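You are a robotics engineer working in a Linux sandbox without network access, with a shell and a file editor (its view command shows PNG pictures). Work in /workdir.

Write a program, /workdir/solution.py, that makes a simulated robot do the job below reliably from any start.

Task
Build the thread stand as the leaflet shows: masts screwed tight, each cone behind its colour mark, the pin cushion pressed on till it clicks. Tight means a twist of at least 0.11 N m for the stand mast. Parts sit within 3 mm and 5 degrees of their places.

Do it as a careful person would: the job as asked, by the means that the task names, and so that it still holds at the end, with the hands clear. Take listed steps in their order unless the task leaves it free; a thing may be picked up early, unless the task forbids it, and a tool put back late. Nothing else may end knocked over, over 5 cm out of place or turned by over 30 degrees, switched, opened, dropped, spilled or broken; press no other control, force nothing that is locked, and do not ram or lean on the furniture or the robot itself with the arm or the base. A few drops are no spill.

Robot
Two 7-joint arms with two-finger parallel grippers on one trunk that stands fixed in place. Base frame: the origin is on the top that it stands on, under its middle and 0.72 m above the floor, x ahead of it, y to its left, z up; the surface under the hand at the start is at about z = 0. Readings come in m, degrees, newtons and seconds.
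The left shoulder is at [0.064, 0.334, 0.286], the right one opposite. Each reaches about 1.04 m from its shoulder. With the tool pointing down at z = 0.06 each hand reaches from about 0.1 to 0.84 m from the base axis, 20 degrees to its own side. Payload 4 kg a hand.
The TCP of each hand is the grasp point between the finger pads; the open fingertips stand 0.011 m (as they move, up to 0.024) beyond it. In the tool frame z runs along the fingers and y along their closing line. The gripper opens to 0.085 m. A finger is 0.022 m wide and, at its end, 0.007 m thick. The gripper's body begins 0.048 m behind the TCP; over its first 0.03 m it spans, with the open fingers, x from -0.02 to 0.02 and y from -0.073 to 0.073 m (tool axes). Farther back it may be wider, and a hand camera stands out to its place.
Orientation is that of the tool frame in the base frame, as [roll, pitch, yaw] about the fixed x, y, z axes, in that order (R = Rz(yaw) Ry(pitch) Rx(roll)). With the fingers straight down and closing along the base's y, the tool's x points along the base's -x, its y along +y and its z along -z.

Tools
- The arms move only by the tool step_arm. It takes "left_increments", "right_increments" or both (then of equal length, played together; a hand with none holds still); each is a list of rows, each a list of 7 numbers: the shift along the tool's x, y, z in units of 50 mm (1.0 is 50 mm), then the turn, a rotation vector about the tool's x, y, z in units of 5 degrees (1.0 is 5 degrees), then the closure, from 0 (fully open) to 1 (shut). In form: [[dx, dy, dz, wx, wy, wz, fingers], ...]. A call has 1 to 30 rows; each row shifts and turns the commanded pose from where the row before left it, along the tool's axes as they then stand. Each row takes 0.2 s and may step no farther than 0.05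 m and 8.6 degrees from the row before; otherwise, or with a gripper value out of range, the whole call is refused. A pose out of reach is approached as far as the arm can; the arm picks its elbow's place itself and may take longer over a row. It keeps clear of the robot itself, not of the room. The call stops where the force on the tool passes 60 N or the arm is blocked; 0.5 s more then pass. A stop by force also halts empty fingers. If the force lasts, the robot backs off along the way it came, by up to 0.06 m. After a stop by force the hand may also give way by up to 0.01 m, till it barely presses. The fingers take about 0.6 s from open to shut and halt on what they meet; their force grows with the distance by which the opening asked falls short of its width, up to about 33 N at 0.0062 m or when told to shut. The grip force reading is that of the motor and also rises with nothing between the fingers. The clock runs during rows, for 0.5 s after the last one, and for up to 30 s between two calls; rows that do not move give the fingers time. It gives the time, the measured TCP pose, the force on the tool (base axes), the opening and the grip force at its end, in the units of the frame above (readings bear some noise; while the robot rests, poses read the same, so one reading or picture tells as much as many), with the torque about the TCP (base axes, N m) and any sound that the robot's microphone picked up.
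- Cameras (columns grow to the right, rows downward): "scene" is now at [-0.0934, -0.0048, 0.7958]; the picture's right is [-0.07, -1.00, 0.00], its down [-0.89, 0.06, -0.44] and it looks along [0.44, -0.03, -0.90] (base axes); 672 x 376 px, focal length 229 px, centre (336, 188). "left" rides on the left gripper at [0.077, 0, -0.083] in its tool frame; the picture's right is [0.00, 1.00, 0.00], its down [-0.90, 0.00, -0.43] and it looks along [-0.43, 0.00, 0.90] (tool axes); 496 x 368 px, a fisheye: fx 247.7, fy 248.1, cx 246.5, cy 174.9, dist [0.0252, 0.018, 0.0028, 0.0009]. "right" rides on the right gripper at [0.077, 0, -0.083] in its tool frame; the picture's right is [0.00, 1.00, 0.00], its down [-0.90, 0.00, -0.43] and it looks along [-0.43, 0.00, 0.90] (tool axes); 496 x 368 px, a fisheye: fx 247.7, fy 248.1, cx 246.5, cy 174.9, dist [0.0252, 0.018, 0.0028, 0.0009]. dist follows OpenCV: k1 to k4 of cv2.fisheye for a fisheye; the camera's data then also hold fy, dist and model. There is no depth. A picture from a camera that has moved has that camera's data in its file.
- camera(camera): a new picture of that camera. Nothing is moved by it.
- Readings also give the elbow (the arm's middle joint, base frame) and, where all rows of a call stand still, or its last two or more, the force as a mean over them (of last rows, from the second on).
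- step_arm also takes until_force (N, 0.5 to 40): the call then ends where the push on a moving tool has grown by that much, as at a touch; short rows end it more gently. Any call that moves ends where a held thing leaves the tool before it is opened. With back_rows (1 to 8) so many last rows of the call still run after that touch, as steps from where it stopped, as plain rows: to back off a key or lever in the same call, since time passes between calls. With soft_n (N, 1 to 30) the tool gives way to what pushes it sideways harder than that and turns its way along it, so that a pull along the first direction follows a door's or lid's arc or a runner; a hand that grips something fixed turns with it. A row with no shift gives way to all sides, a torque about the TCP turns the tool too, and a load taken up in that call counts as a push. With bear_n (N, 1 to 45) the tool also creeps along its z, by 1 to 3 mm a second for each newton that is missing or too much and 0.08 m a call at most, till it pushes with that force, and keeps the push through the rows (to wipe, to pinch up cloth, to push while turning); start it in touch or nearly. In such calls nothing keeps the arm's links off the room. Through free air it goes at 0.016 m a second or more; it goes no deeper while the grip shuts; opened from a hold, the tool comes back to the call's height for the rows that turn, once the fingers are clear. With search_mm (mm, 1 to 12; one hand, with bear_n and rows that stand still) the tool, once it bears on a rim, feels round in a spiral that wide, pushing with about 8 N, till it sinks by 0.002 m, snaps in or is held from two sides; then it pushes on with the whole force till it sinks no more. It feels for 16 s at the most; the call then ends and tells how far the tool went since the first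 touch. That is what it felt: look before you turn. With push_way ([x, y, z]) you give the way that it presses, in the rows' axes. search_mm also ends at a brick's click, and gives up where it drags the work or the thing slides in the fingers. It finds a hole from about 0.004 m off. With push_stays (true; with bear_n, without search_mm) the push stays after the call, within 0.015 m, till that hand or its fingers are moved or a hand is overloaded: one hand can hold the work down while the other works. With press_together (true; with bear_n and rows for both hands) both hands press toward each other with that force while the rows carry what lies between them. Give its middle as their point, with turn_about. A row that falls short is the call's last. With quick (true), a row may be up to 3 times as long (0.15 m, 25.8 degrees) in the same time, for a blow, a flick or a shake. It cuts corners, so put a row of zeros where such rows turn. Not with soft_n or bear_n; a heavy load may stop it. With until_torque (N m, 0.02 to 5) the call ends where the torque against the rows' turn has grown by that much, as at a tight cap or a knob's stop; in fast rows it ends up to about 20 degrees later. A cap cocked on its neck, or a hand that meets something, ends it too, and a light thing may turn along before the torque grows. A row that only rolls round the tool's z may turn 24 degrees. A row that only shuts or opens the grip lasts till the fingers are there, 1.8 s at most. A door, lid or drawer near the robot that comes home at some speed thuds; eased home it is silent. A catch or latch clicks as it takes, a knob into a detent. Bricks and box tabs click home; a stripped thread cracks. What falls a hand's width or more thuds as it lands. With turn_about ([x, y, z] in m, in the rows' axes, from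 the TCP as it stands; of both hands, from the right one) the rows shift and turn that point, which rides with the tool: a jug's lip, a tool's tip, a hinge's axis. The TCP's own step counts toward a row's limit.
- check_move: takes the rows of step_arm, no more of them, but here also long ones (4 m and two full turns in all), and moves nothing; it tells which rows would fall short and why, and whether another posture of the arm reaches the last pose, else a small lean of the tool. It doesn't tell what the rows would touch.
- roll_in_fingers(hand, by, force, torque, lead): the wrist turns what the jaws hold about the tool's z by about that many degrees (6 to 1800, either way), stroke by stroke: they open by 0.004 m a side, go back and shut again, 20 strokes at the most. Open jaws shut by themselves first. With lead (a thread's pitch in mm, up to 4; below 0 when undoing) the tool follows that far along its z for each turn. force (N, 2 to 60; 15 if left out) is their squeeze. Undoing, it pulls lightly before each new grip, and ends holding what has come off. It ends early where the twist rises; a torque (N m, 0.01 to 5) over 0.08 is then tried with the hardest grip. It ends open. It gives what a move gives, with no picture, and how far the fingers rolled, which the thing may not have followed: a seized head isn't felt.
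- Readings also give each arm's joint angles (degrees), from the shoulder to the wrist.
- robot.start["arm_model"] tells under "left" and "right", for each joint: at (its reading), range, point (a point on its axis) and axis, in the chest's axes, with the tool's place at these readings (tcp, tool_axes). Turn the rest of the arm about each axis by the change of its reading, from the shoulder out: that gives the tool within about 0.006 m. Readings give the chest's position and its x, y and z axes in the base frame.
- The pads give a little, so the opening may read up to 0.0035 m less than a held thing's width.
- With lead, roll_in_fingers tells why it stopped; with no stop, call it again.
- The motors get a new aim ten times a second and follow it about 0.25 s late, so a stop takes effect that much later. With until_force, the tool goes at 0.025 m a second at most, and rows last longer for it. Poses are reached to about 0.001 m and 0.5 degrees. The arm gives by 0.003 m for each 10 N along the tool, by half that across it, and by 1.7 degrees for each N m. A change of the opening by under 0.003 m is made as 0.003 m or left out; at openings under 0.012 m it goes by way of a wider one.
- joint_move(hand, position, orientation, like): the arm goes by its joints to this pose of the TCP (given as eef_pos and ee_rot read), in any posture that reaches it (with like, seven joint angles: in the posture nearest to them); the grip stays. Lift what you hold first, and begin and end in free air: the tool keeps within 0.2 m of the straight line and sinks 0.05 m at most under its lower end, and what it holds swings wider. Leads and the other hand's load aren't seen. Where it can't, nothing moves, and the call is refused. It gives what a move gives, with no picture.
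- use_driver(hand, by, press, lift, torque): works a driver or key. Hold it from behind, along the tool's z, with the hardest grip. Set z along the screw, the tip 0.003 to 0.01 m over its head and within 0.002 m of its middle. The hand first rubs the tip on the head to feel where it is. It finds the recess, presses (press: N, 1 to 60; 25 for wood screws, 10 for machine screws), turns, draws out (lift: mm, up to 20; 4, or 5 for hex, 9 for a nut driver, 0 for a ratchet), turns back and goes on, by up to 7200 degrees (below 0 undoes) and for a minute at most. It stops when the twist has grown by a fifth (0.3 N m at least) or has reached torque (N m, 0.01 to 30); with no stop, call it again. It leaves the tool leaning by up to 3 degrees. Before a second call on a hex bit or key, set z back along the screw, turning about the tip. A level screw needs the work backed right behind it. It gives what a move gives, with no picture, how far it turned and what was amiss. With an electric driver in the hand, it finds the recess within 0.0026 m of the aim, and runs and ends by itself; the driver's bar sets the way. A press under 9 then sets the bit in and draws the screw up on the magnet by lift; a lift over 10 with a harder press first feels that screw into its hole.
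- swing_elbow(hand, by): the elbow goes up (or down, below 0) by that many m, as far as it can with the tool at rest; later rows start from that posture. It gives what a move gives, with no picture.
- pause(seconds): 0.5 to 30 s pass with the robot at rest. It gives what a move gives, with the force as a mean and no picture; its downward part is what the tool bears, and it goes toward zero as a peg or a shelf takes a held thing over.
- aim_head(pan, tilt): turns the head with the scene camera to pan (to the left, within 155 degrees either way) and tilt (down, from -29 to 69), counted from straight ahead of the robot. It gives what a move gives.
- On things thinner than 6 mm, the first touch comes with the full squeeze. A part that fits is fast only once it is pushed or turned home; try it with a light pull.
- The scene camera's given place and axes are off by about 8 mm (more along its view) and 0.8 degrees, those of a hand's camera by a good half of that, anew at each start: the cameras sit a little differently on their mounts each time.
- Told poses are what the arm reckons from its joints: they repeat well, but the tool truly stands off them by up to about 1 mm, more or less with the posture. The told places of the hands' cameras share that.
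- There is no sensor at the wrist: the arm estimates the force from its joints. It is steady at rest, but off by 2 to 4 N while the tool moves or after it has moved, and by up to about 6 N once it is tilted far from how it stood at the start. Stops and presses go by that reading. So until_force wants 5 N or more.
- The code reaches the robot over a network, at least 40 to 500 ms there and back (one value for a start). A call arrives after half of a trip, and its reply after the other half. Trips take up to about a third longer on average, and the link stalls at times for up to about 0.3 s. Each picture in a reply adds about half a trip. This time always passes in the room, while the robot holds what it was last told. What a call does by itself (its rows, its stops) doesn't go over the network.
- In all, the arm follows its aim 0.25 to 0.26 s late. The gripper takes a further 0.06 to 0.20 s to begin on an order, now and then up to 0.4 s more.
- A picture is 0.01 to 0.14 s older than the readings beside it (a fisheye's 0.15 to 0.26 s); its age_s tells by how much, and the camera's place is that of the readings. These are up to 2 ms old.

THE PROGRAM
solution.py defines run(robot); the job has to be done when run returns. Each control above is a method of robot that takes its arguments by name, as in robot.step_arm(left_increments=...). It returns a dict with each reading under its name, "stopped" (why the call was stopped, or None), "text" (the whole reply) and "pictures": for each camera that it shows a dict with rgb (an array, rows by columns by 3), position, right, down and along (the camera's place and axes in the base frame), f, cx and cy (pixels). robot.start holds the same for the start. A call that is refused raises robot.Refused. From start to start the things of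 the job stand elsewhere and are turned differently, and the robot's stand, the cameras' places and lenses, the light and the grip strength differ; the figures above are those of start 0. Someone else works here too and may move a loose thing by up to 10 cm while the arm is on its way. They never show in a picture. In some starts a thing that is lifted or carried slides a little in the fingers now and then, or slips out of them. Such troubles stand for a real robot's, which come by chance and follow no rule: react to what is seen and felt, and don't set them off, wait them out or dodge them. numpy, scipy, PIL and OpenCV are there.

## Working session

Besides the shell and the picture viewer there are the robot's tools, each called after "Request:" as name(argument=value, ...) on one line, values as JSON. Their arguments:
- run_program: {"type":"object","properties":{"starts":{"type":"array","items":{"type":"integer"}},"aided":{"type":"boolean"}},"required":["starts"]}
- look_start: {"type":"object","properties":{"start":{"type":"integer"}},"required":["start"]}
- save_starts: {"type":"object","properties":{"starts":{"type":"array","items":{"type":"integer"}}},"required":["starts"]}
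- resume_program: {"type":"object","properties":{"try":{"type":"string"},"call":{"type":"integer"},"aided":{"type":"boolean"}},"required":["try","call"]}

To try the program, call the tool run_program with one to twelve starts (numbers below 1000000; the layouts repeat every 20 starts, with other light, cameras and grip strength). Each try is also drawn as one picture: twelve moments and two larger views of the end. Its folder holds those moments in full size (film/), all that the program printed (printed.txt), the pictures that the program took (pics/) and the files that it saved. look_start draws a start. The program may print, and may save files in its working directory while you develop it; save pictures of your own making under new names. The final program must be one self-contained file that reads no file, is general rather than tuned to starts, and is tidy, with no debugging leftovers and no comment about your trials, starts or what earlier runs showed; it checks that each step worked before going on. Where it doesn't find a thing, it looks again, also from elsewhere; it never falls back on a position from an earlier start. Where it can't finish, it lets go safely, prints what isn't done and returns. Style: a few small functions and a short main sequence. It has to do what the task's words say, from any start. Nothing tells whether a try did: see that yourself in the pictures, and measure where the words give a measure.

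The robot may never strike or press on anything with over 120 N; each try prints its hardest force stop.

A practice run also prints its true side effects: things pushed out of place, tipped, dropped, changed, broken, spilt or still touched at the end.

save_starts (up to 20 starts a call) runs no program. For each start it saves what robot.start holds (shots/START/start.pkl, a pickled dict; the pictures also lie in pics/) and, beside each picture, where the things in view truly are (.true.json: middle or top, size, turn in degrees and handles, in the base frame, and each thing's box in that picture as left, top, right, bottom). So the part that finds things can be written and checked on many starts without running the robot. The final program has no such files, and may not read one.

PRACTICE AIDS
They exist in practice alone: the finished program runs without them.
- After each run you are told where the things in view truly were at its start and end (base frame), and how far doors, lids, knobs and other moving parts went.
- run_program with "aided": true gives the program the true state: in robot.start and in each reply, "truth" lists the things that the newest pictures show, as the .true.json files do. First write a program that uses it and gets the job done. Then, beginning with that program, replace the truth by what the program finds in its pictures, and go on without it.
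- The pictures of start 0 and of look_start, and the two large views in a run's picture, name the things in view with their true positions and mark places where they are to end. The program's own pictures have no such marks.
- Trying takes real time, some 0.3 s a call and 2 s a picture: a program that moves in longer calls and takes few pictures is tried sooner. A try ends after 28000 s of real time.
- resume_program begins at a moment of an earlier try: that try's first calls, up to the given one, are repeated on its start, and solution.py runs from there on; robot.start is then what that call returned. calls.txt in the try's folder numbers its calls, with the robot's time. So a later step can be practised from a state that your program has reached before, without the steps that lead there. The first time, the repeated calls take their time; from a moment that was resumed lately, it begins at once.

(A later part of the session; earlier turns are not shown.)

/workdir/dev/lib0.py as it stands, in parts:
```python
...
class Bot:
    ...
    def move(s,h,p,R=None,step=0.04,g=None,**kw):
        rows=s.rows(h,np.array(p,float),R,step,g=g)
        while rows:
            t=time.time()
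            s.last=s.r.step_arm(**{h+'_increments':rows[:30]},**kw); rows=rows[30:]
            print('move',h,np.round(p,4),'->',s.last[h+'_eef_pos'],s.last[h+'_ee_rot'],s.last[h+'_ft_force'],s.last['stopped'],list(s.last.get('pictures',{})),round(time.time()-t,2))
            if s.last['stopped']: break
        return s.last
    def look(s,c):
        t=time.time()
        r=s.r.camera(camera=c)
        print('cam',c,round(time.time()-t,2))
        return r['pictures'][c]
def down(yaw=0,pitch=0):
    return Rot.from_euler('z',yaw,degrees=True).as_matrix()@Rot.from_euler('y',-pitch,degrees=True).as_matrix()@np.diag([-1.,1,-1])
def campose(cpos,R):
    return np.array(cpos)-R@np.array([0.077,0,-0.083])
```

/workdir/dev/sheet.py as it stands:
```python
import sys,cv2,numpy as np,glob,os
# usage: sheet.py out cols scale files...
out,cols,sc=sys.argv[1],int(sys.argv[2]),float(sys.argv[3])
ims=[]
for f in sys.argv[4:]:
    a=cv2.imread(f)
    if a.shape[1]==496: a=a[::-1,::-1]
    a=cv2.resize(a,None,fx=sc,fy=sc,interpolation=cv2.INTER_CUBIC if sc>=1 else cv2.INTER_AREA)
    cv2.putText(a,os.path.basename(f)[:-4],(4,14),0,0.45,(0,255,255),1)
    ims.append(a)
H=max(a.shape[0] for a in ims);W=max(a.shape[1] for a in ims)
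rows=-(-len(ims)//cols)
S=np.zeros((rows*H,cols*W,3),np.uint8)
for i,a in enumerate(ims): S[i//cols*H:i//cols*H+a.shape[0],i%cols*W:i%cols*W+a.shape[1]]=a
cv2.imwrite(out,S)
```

View /workdir/pics/a.png

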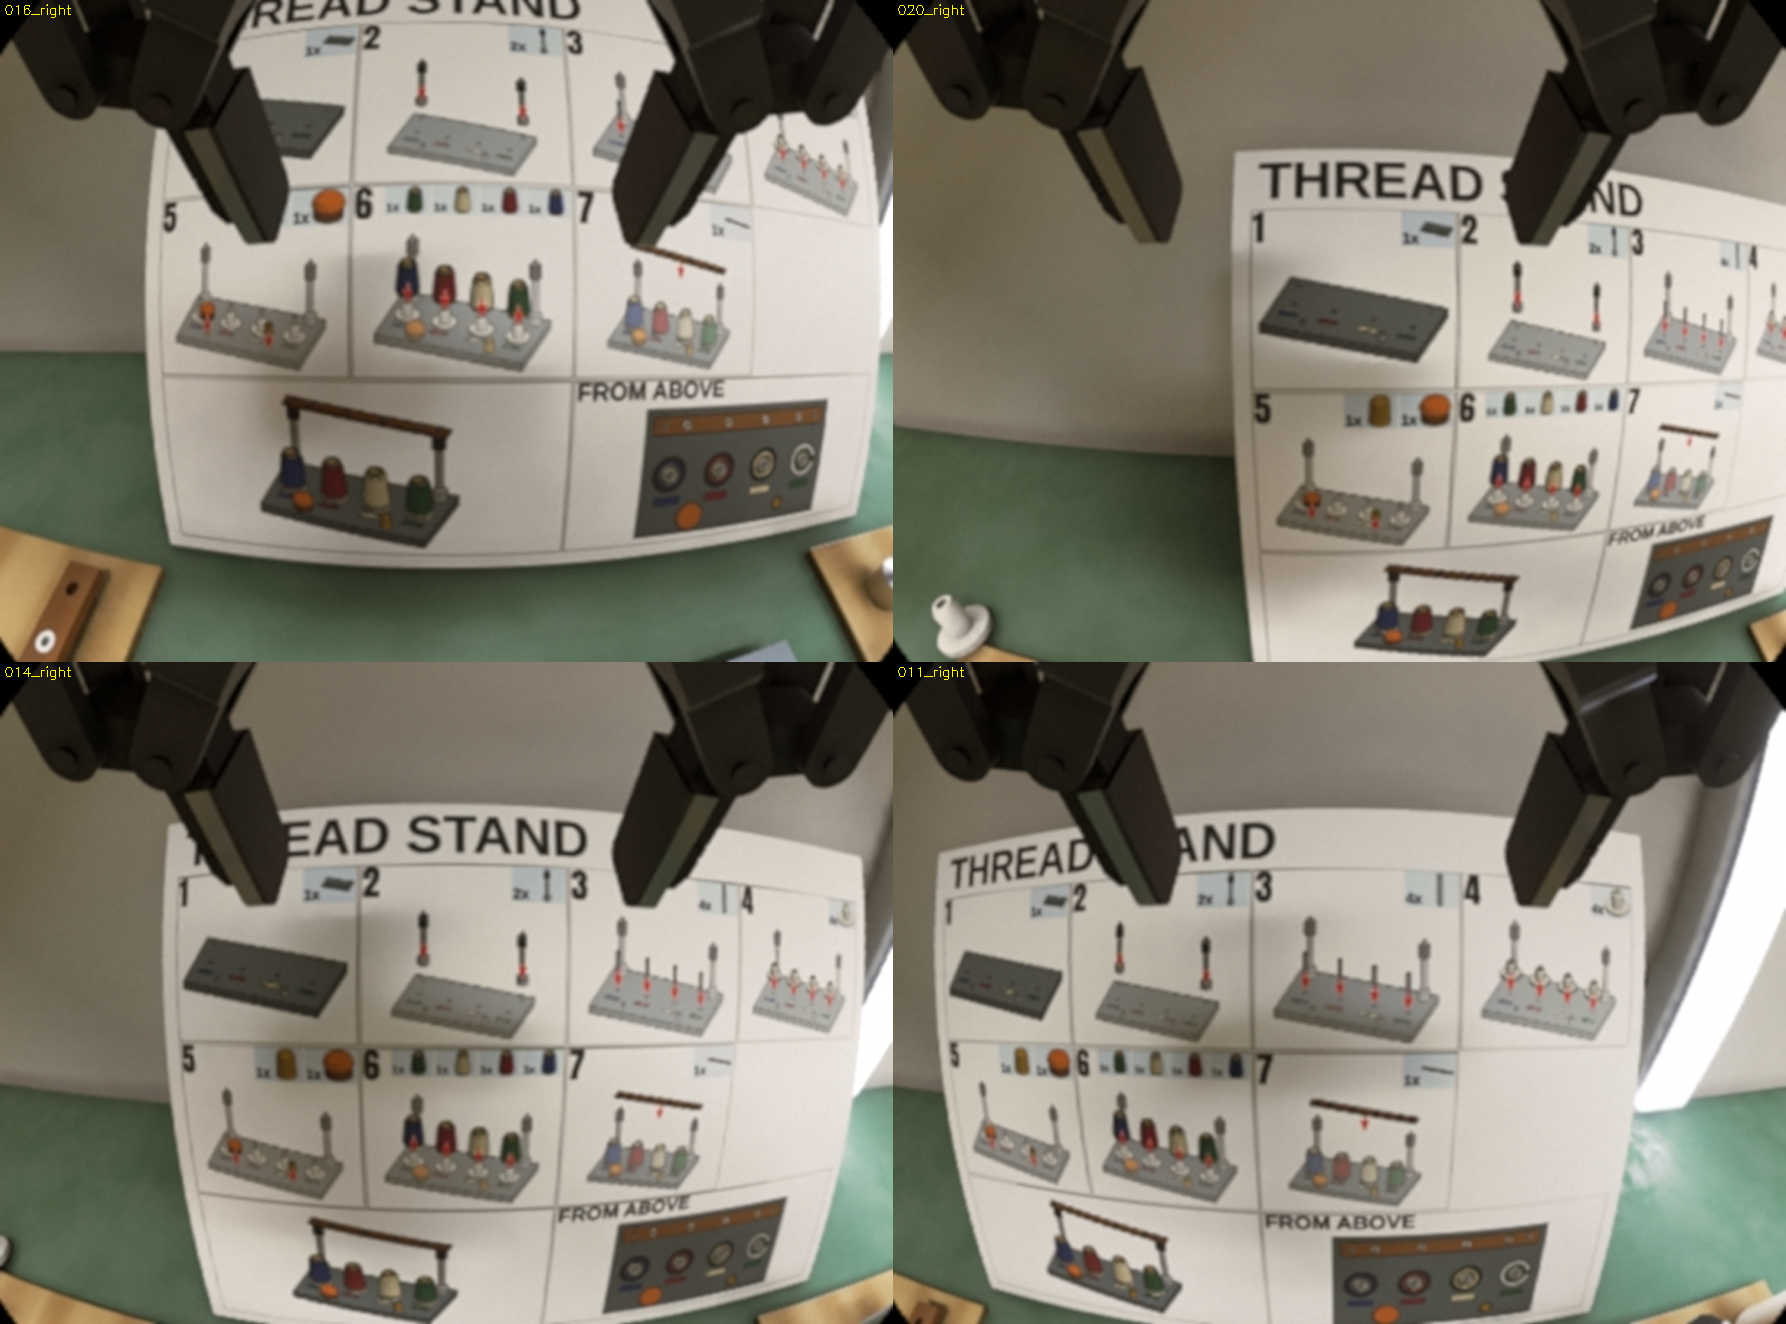

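View /workdir/pics/b.png

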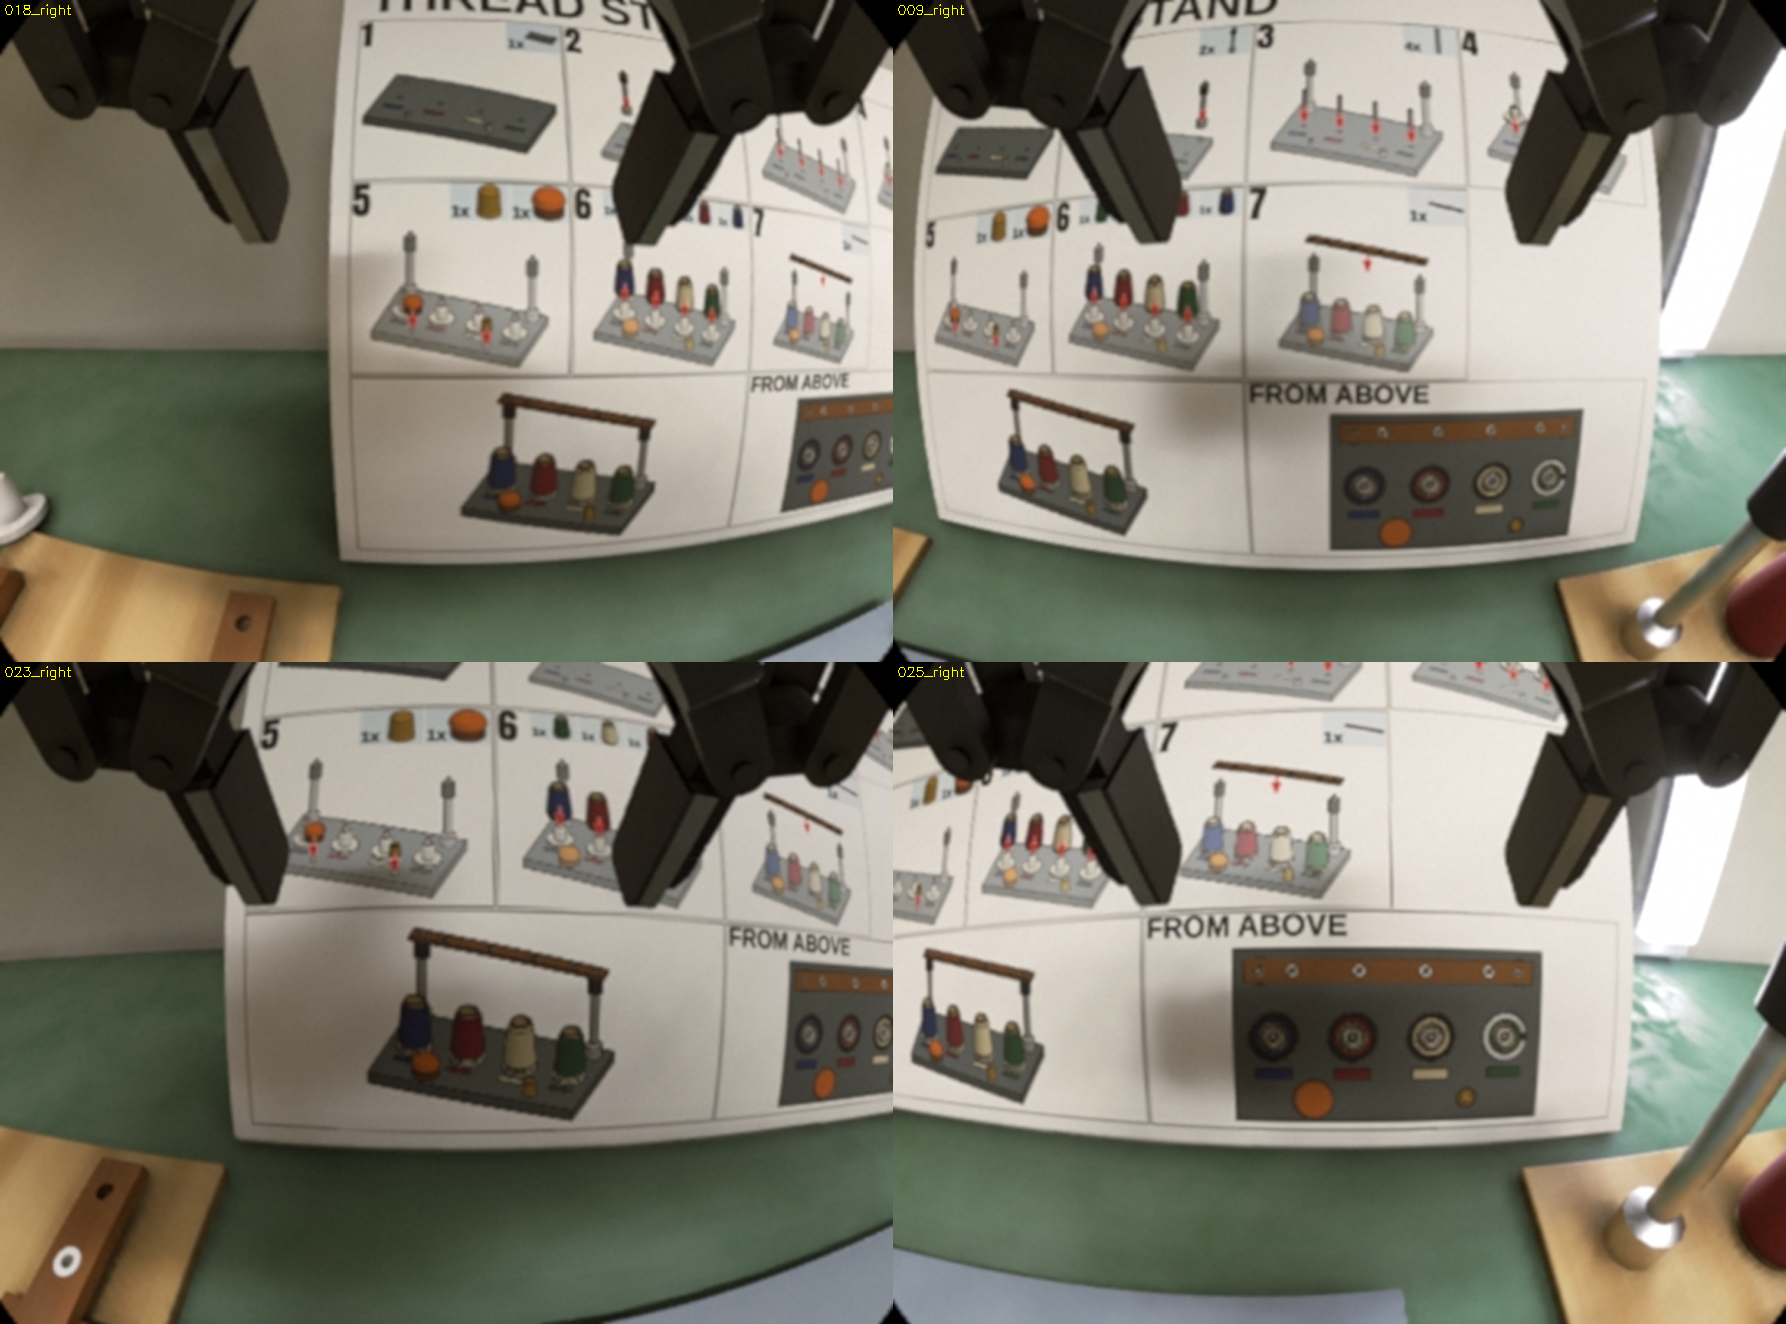

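```bash
cd /workdir; P=runs/003_start11/pics; python3 dev/sheet.py pics/a.png 2 1.8 $P/0{29,31,36,38}_right.png; python3 dev/sheet.py pics/b.png 2 1.8 $P/0{40,43,45}_left.png $P/033_right.png
```

```text
(no output)
```

View /workdir/pics/a.png

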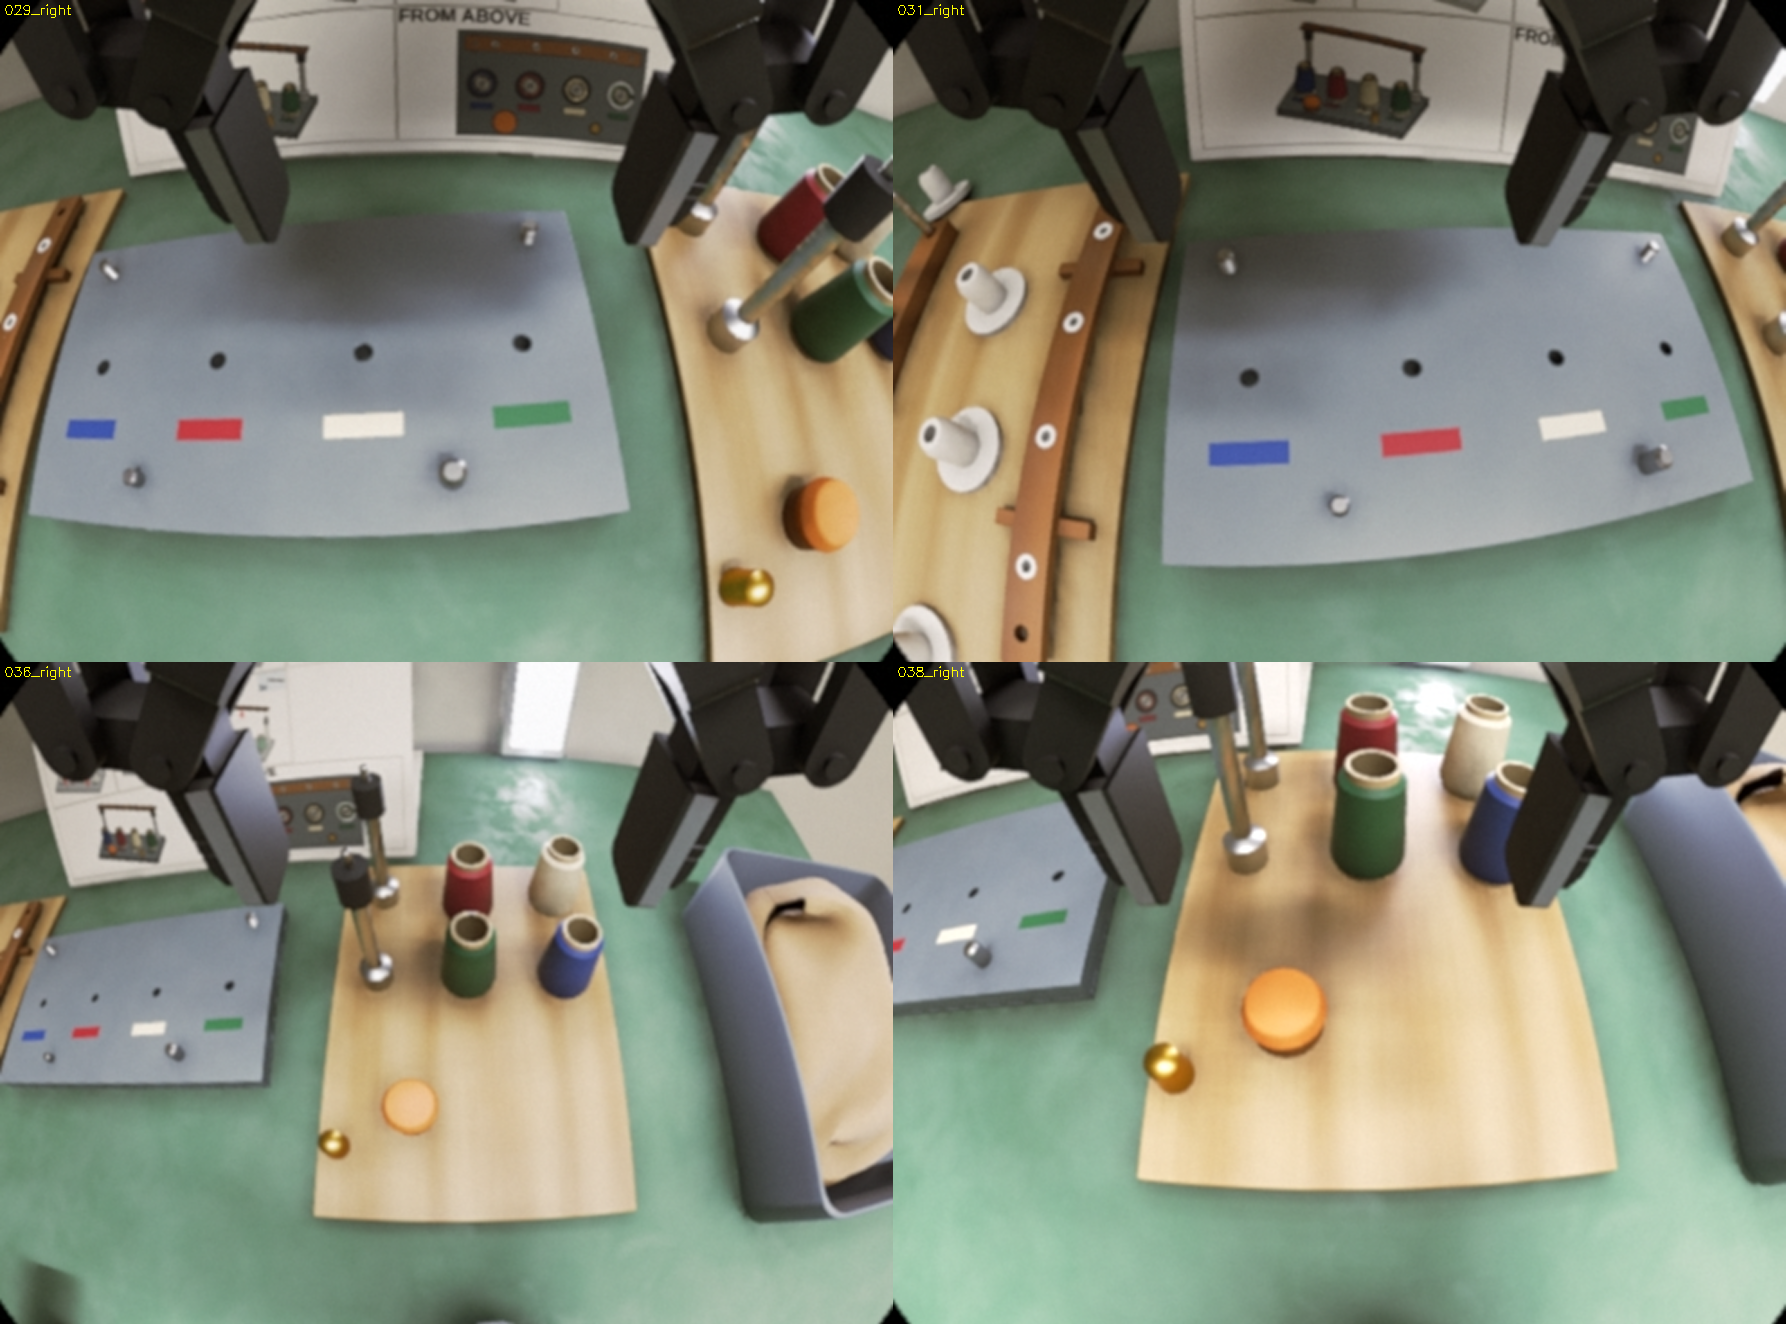

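View /workdir/pics/b.png

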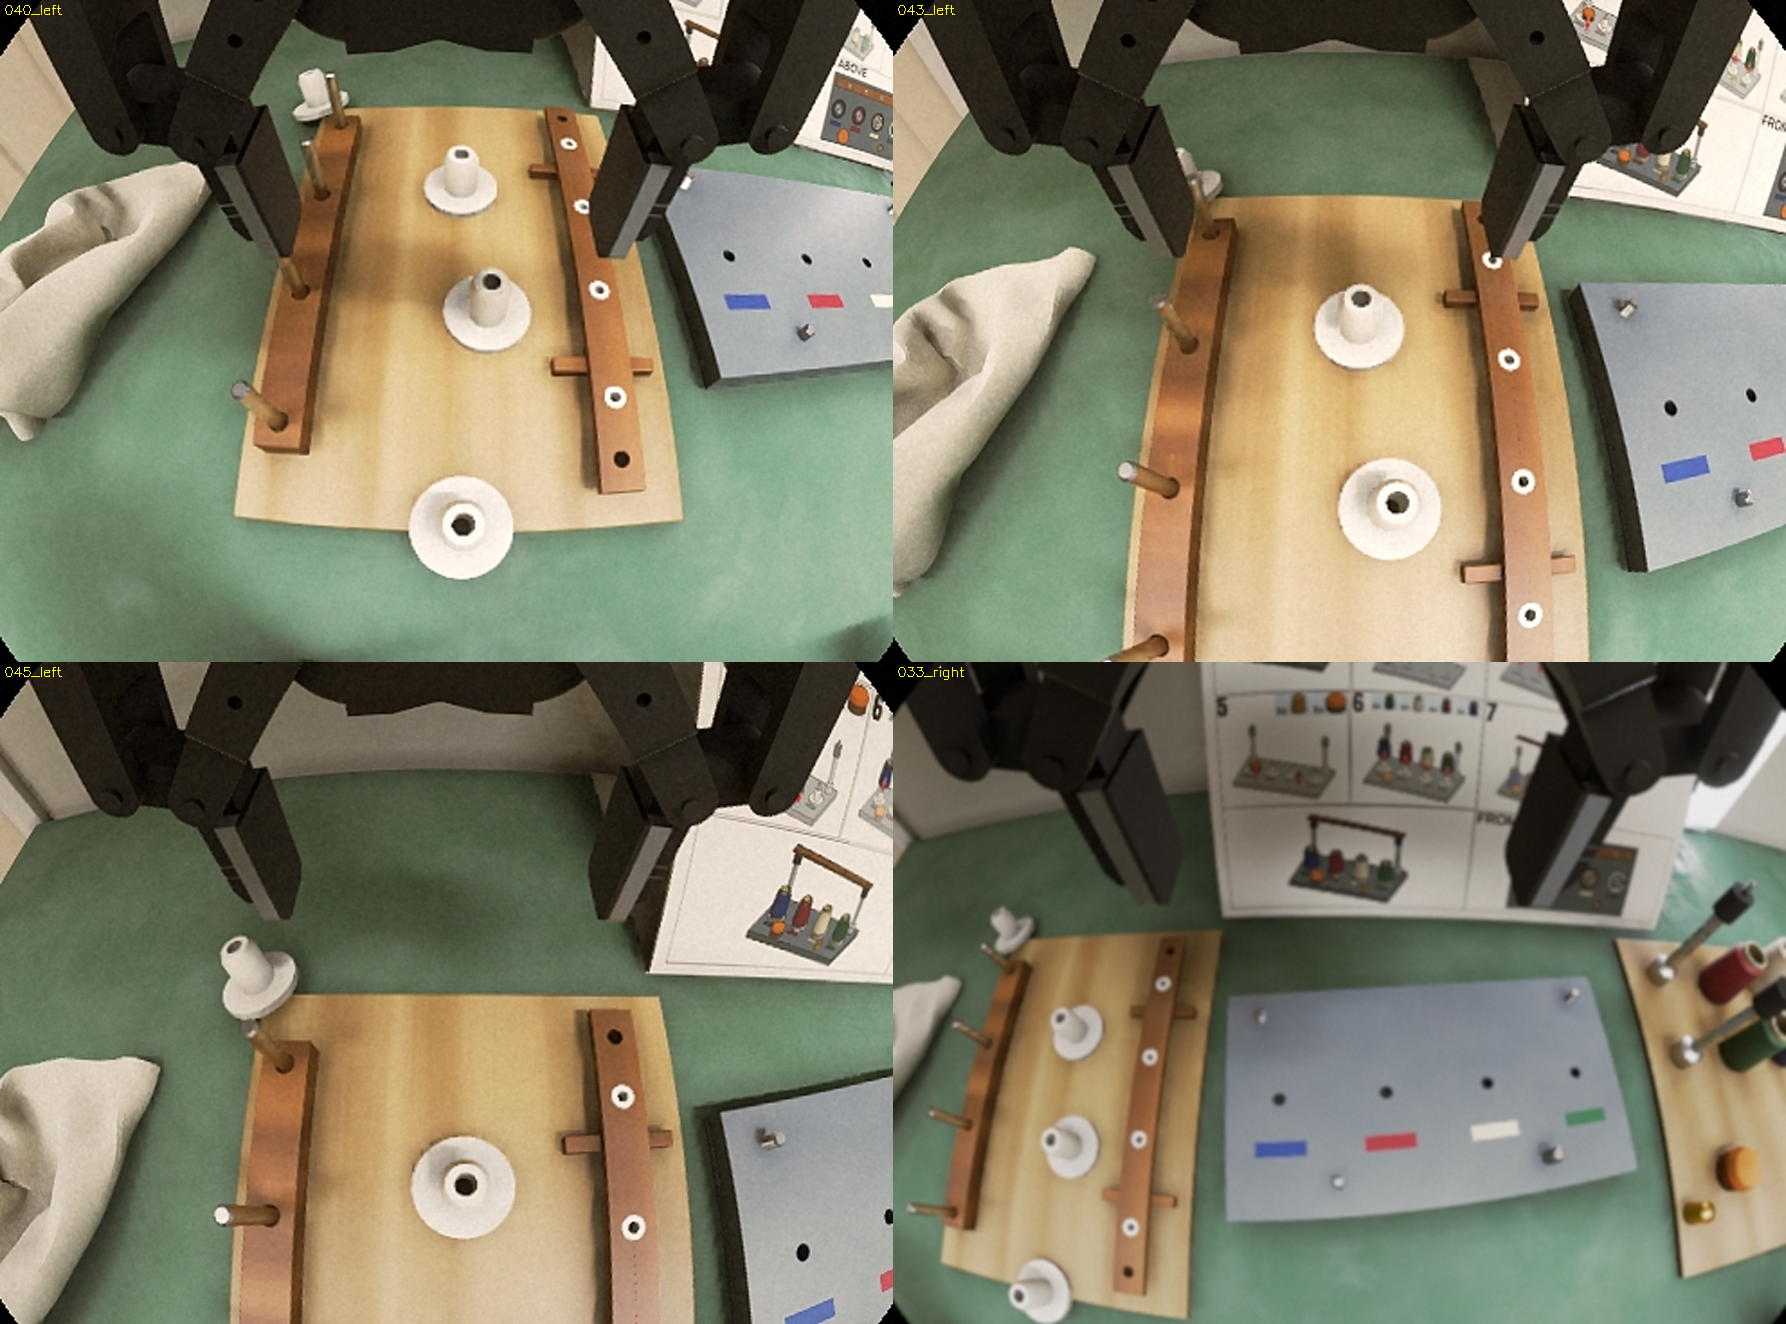

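```bash
cd /workdir; cat dev/lib0.py > solution.py; cat >> solution.py <<'E'
def run(robot):
    b=Bot(robot)
    def show(tag,h='left'): print(tag,b.last[h+'_eef_pos'],b.last[h+'_ee_rot'],b.last[h+'_ft_force'],b.last[h+'_joint angles'],b.last[h+'_opening'],b.last[h+'_gripper_force'],b.last['clock'])
    def step(row,h='left',n=1,**k):
        b.last=robot.step_arm(**{h+'_increments':[row]*n},**k); show(str(row),h)
    b.move('right',[0.36,-0.45,0.3],down())
    b.move('left',[0.33,0.0,0.2],down())
    for i in range(3): step([0,0,0,0,0,0,0])
    b.last=robot.pause(seconds=2); show('pause')
    for i in range(5): step([0.01,0,0,0,0,0,0])
    for i in range(5): step([0,0.01,0,0,0,0,0])
    for i in range(5): step([0,-0.01,0,0,0,0,0])
    for i in range(2): step([0,0,0,0,0,0,0])
    for g in [0.2,0.4,0.6,0.8,0.9,1.0,0]: step([0,0,0,0,0,0,g])
    print(robot.check_move(left_increments=[[0,0,0,0,0,9,0]]*8)['text'])
    print(robot.check_move(left_increments=[[0,0,0,0,0,-9,0]]*8))
    print(robot.check_move(left_increments=[[2.6,6.9,0,0,0,0,0],[0,0,2.8,0,0,0,0]])['text'])
    for yaw in [0,60,120,180,240,120,0,-60]:
        R=down(yaw,-10)
        c=np.array([0.33,-0.017,0.02])-R@np.array([-0.43,0,0.9])*0.27+R@np.array([-0.9,0,-0.43])*0.05
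        b.move('left',campose(c,R),R); step([0,0,0,0,0,0,0]); b.look('left')
    for y in [-0.09,0.06]:
      for yaw in [0,50]:
        b.move('left',[0.36,y,0.11],down(yaw,-15)); step([0,0,0,0,0,0,0]); b.look('left')
    b.move('left',[0.33,0.0,0.15],down(0,0))
    R=down(-90,40)
    b.move('left',campose([0.36,-0.03,0.14],R),R); step([0,0,0,0,0,0,0]); b.look('left')
    b.move('left',campose([0.25,-0.08,0.10],R),R); step([0,0,0,0,0,0,0]); b.look('left')
    R=down(-90,60)
    b.move('left',campose([0.3,0.05,0.3],R),R)
    for yaw in [0,90]:
        b.move('right',[0.3,-0.22,0.22],down(yaw)); step([0,0,0,0,0,0,0],'right'); b.look('left')
        step([0,0,0,0,0,0,0.85],'right'); b.look('left');b.look('right')
E
```

```text
(no output)
```

Request:
run_program(starts=[11])

```text
start 11: the program ran to its end; ended at 91 s after 89 calls; force stops 0; side effects: none; picture: runs/004_start11/film.png
truly, at the start (base frame, m): thread stand base middle [0.335, -0.017, 0.018], turned -86.0 degrees; spindle middle [0.22, 0.345, 0.038], turned 90.0 degrees; cone holder middle [0.177, 0.26, 0.024], turned -116.0 degrees; twist cone middle [0.355, -0.39, 0.041], turned 90.0 degrees; spindle middle [0.29, 0.345, 0.038], turned 90.0 degrees; cone holder middle [0.286, 0.247, 0.024], turned -86.0 degrees; twist cone middle [0.423, -0.316, 0.041], turned -61.0 degrees; spindle middle [0.36, 0.345, 0.038], turned 90.0 degrees; cone holder middle [0.377, 0.261, 0.024], turned 171.0 degrees; twist cone middle [0.435, -0.39, 0.041], turned 90.0 degrees; spindle middle [0.43, 0.345, 0.038], turned 90.0 degrees; cone holder middle [0.484, 0.376, 0.022], turned 15.0 degrees; twist cone middle [0.355, -0.315, 0.041], turned 90.0 degrees; thread guide bar middle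 [0.325, 0.187, 0.019], turned 0.0 degrees; thimble middle [0.224, -0.224, 0.02], turned 107.0 degrees; stand mast middle [0.435, -0.245, 0.077], turned 90.0 degrees
truly, at the end (base frame, m): thread stand base middle [0.335, -0.017, 0.018], turned -86.0 degrees; spindle middle [0.22, 0.345, 0.038], turned 90.0 degrees; cone holder middle [0.177, 0.26, 0.024], turned -116.0 degrees; twist cone middle [0.355, -0.39, 0.041], turned 90.0 degrees; spindle middle [0.29, 0.345, 0.038], turned 90.0 degrees; cone holder middle [0.286, 0.247, 0.024], turned -86.0 degrees; twist cone middle [0.423, -0.316, 0.041], turned -61.0 degrees; spindle middle [0.36, 0.345, 0.038], turned 90.0 degrees; cone holder middle [0.377, 0.261, 0.024], turned 171.0 degrees; twist cone middle [0.435, -0.39, 0.041], turned 90.0 degrees; spindle middle [0.43, 0.345, 0.038], turned 90.0 degrees; cone holder middle [0.484, 0.376, 0.022], turned 15.0 degrees; twist cone middle [0.355, -0.315, 0.041], turned 90.0 degrees; thread guide bar middle [0.325, 0.187, 0.019], turned 0.0 degrees; thimble middle [0.224, -0.224, 0.02], turned 107.0 degrees; stand mast middle [0.435, -0.245, 0.077], turned 90.0 degrees
 left 0.68
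move left [ 0.36 -0.09  0.11] -> [0.3596, -0.0903, 0.1101] [-179.9, -15.1, -130.0] [-0.4, 2.4, 0.3] None [] 1.19
[0, 0, 0, 0, 0, 0, 0] [0.3597, -0.0904, 0.11] [-179.9, -15.1, -130.1] [-0.4, 2.4, 0.4] [27.5, 42.8, -29.7, 91.2, 6.5, 47.5, 76.1] 0.0852 0.1 64.6
cam left 0.56
move left [0.36 0.06 0.11] -> [0.36, 0.0606, 0.1102] [-179.8, -14.8, 179.8] [-0.5, 2.0, 0.5] None [] 1.4
[0, 0, 0, 0, 0, 0, 0] [0.36, 0.0605, 0.1098] [-179.9, -15.1, 179.9] [-1.1, 2.7, 0.4] [9.0, 42.9, -42.0, 98.4, 19.1, 59.8, 123.5] 0.0852 0.2 67.5
cam left 0.65
move left [0.36 0.06 0.11] -> [0.3603, 0.0592, 0.1095] [-179.8, -14.6, -129.9] [1.3, 1.8, 0.6] None [] 1.2
[0, 0, 0, 0, 0, 0, 0] [0.3601, 0.0592, 0.1097] [-179.7, -14.6, -130.1] [1.4, 1.6, 0.6] [7.8, 34.3, -33.1, 110.1, 5.1, 41.0, 89.9] 0.0852 0.0 70.3
cam left 0.58
move left [0.33 0.   0.15] -> [0.33, 0.0003, 0.1508] [-179.9, -0.4, -179.9] [-1.6, 2.3, 1.4] None [] 1.29
move left [ 0.36   -0.1423  0.1259] -> [0.36, -0.1423, 0.1254] [179.7, 39.8, 89.8] [1.0, 1.2, -0.2] None [] 2.14
[0, 0, 0, 0, 0, 0, 0] [0.3601, -0.1422, 0.1253] [179.8, 39.8, 89.9] [1.2, 1.0, -0.8] [6.1, 51.0, -57.5, 112.0, 71.5, 12.2, 162.4] 0.0852 0.0 76.5
cam left 0.69
move left [ 0.25   -0.1923  0.0859] -> [0.2508, -0.1924, 0.0864] [-180.0, 39.8, 90.1] [0.6, 0.6, 0.5] None [] 0.97
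[0, 0, 0, 0, 0, 0, 0] [0.2504, -0.1923, 0.0863] [-179.9, 40.3, 90.1] [0.6, 0.2, -0.7] [55.9, 38.6, -4.6, 120.4, 50.4, -22.0, 157.6] 0.0852 0.0 79.0
cam left 0.59
move left [ 0.3    -0.0604  0.3252] -> [0.2993, -0.0606, 0.3258] [179.8, 59.7, 89.8] [1.2, -0.6, -0.5] None [] 1.37
move right [ 0.3  -0.22  0.22] -> [0.2993, -0.2198, 0.2202] [-179.9, 0.0, -179.9] [-1.5, -0.9, 0.3] None [] 1.31
[0, 0, 0, 0, 0, 0, 0] [0.2996, -0.2201, 0.2201] [-180.0, 0.0, 180.0] [-1.3, -0.9, 0.4] [-50.4, 14.4, -86.0, 122.2, 17.0, 57.9, 135.4] 0.0852 0.1 84.0
cam left 0.66
[0, 0, 0, 0, 0, 0, 0.85] [0.2996, -0.2195, 0.22] [-180.0, 0.0, 180.0] [-1.7, -1.0, -0.5] [-50.1, 14.4, -85.8, 122.2, 17.0, 57.9, 135.2] 0.0129 0.1 85.5
cam left 0.57
cam right 0.59
move right [ 0.3  -0.22  0.22] -> [0.3001, -0.2196, 0.2202] [-179.9, 0.2, -89.8] [-1.1, -0.4, 0.1] None [] 2.01
[0, 0, 0, 0, 0, 0, 0] [0.3003, -0.2197, 0.22] [180.0, -0.1, -90.0] [-0.8, -0.1, 0.5] [-30.9, 59.4, -117.3, 122.3, 50.0, 93.7, 169.7] 0.0852 0.2 89.4
cam left 0.63
[0, 0, 0, 0, 0, 0, 0.85] [0.3003, -0.2197, 0.22] [180.0, -0.1, -90.0] [-1.0, 0.0, 0.5] [-30.9, 59.4, -117.3, 122.3, 50.0, 93.7, 169.7] 0.0123 0.0 90.9
cam left 0.65
cam right 0.61
```

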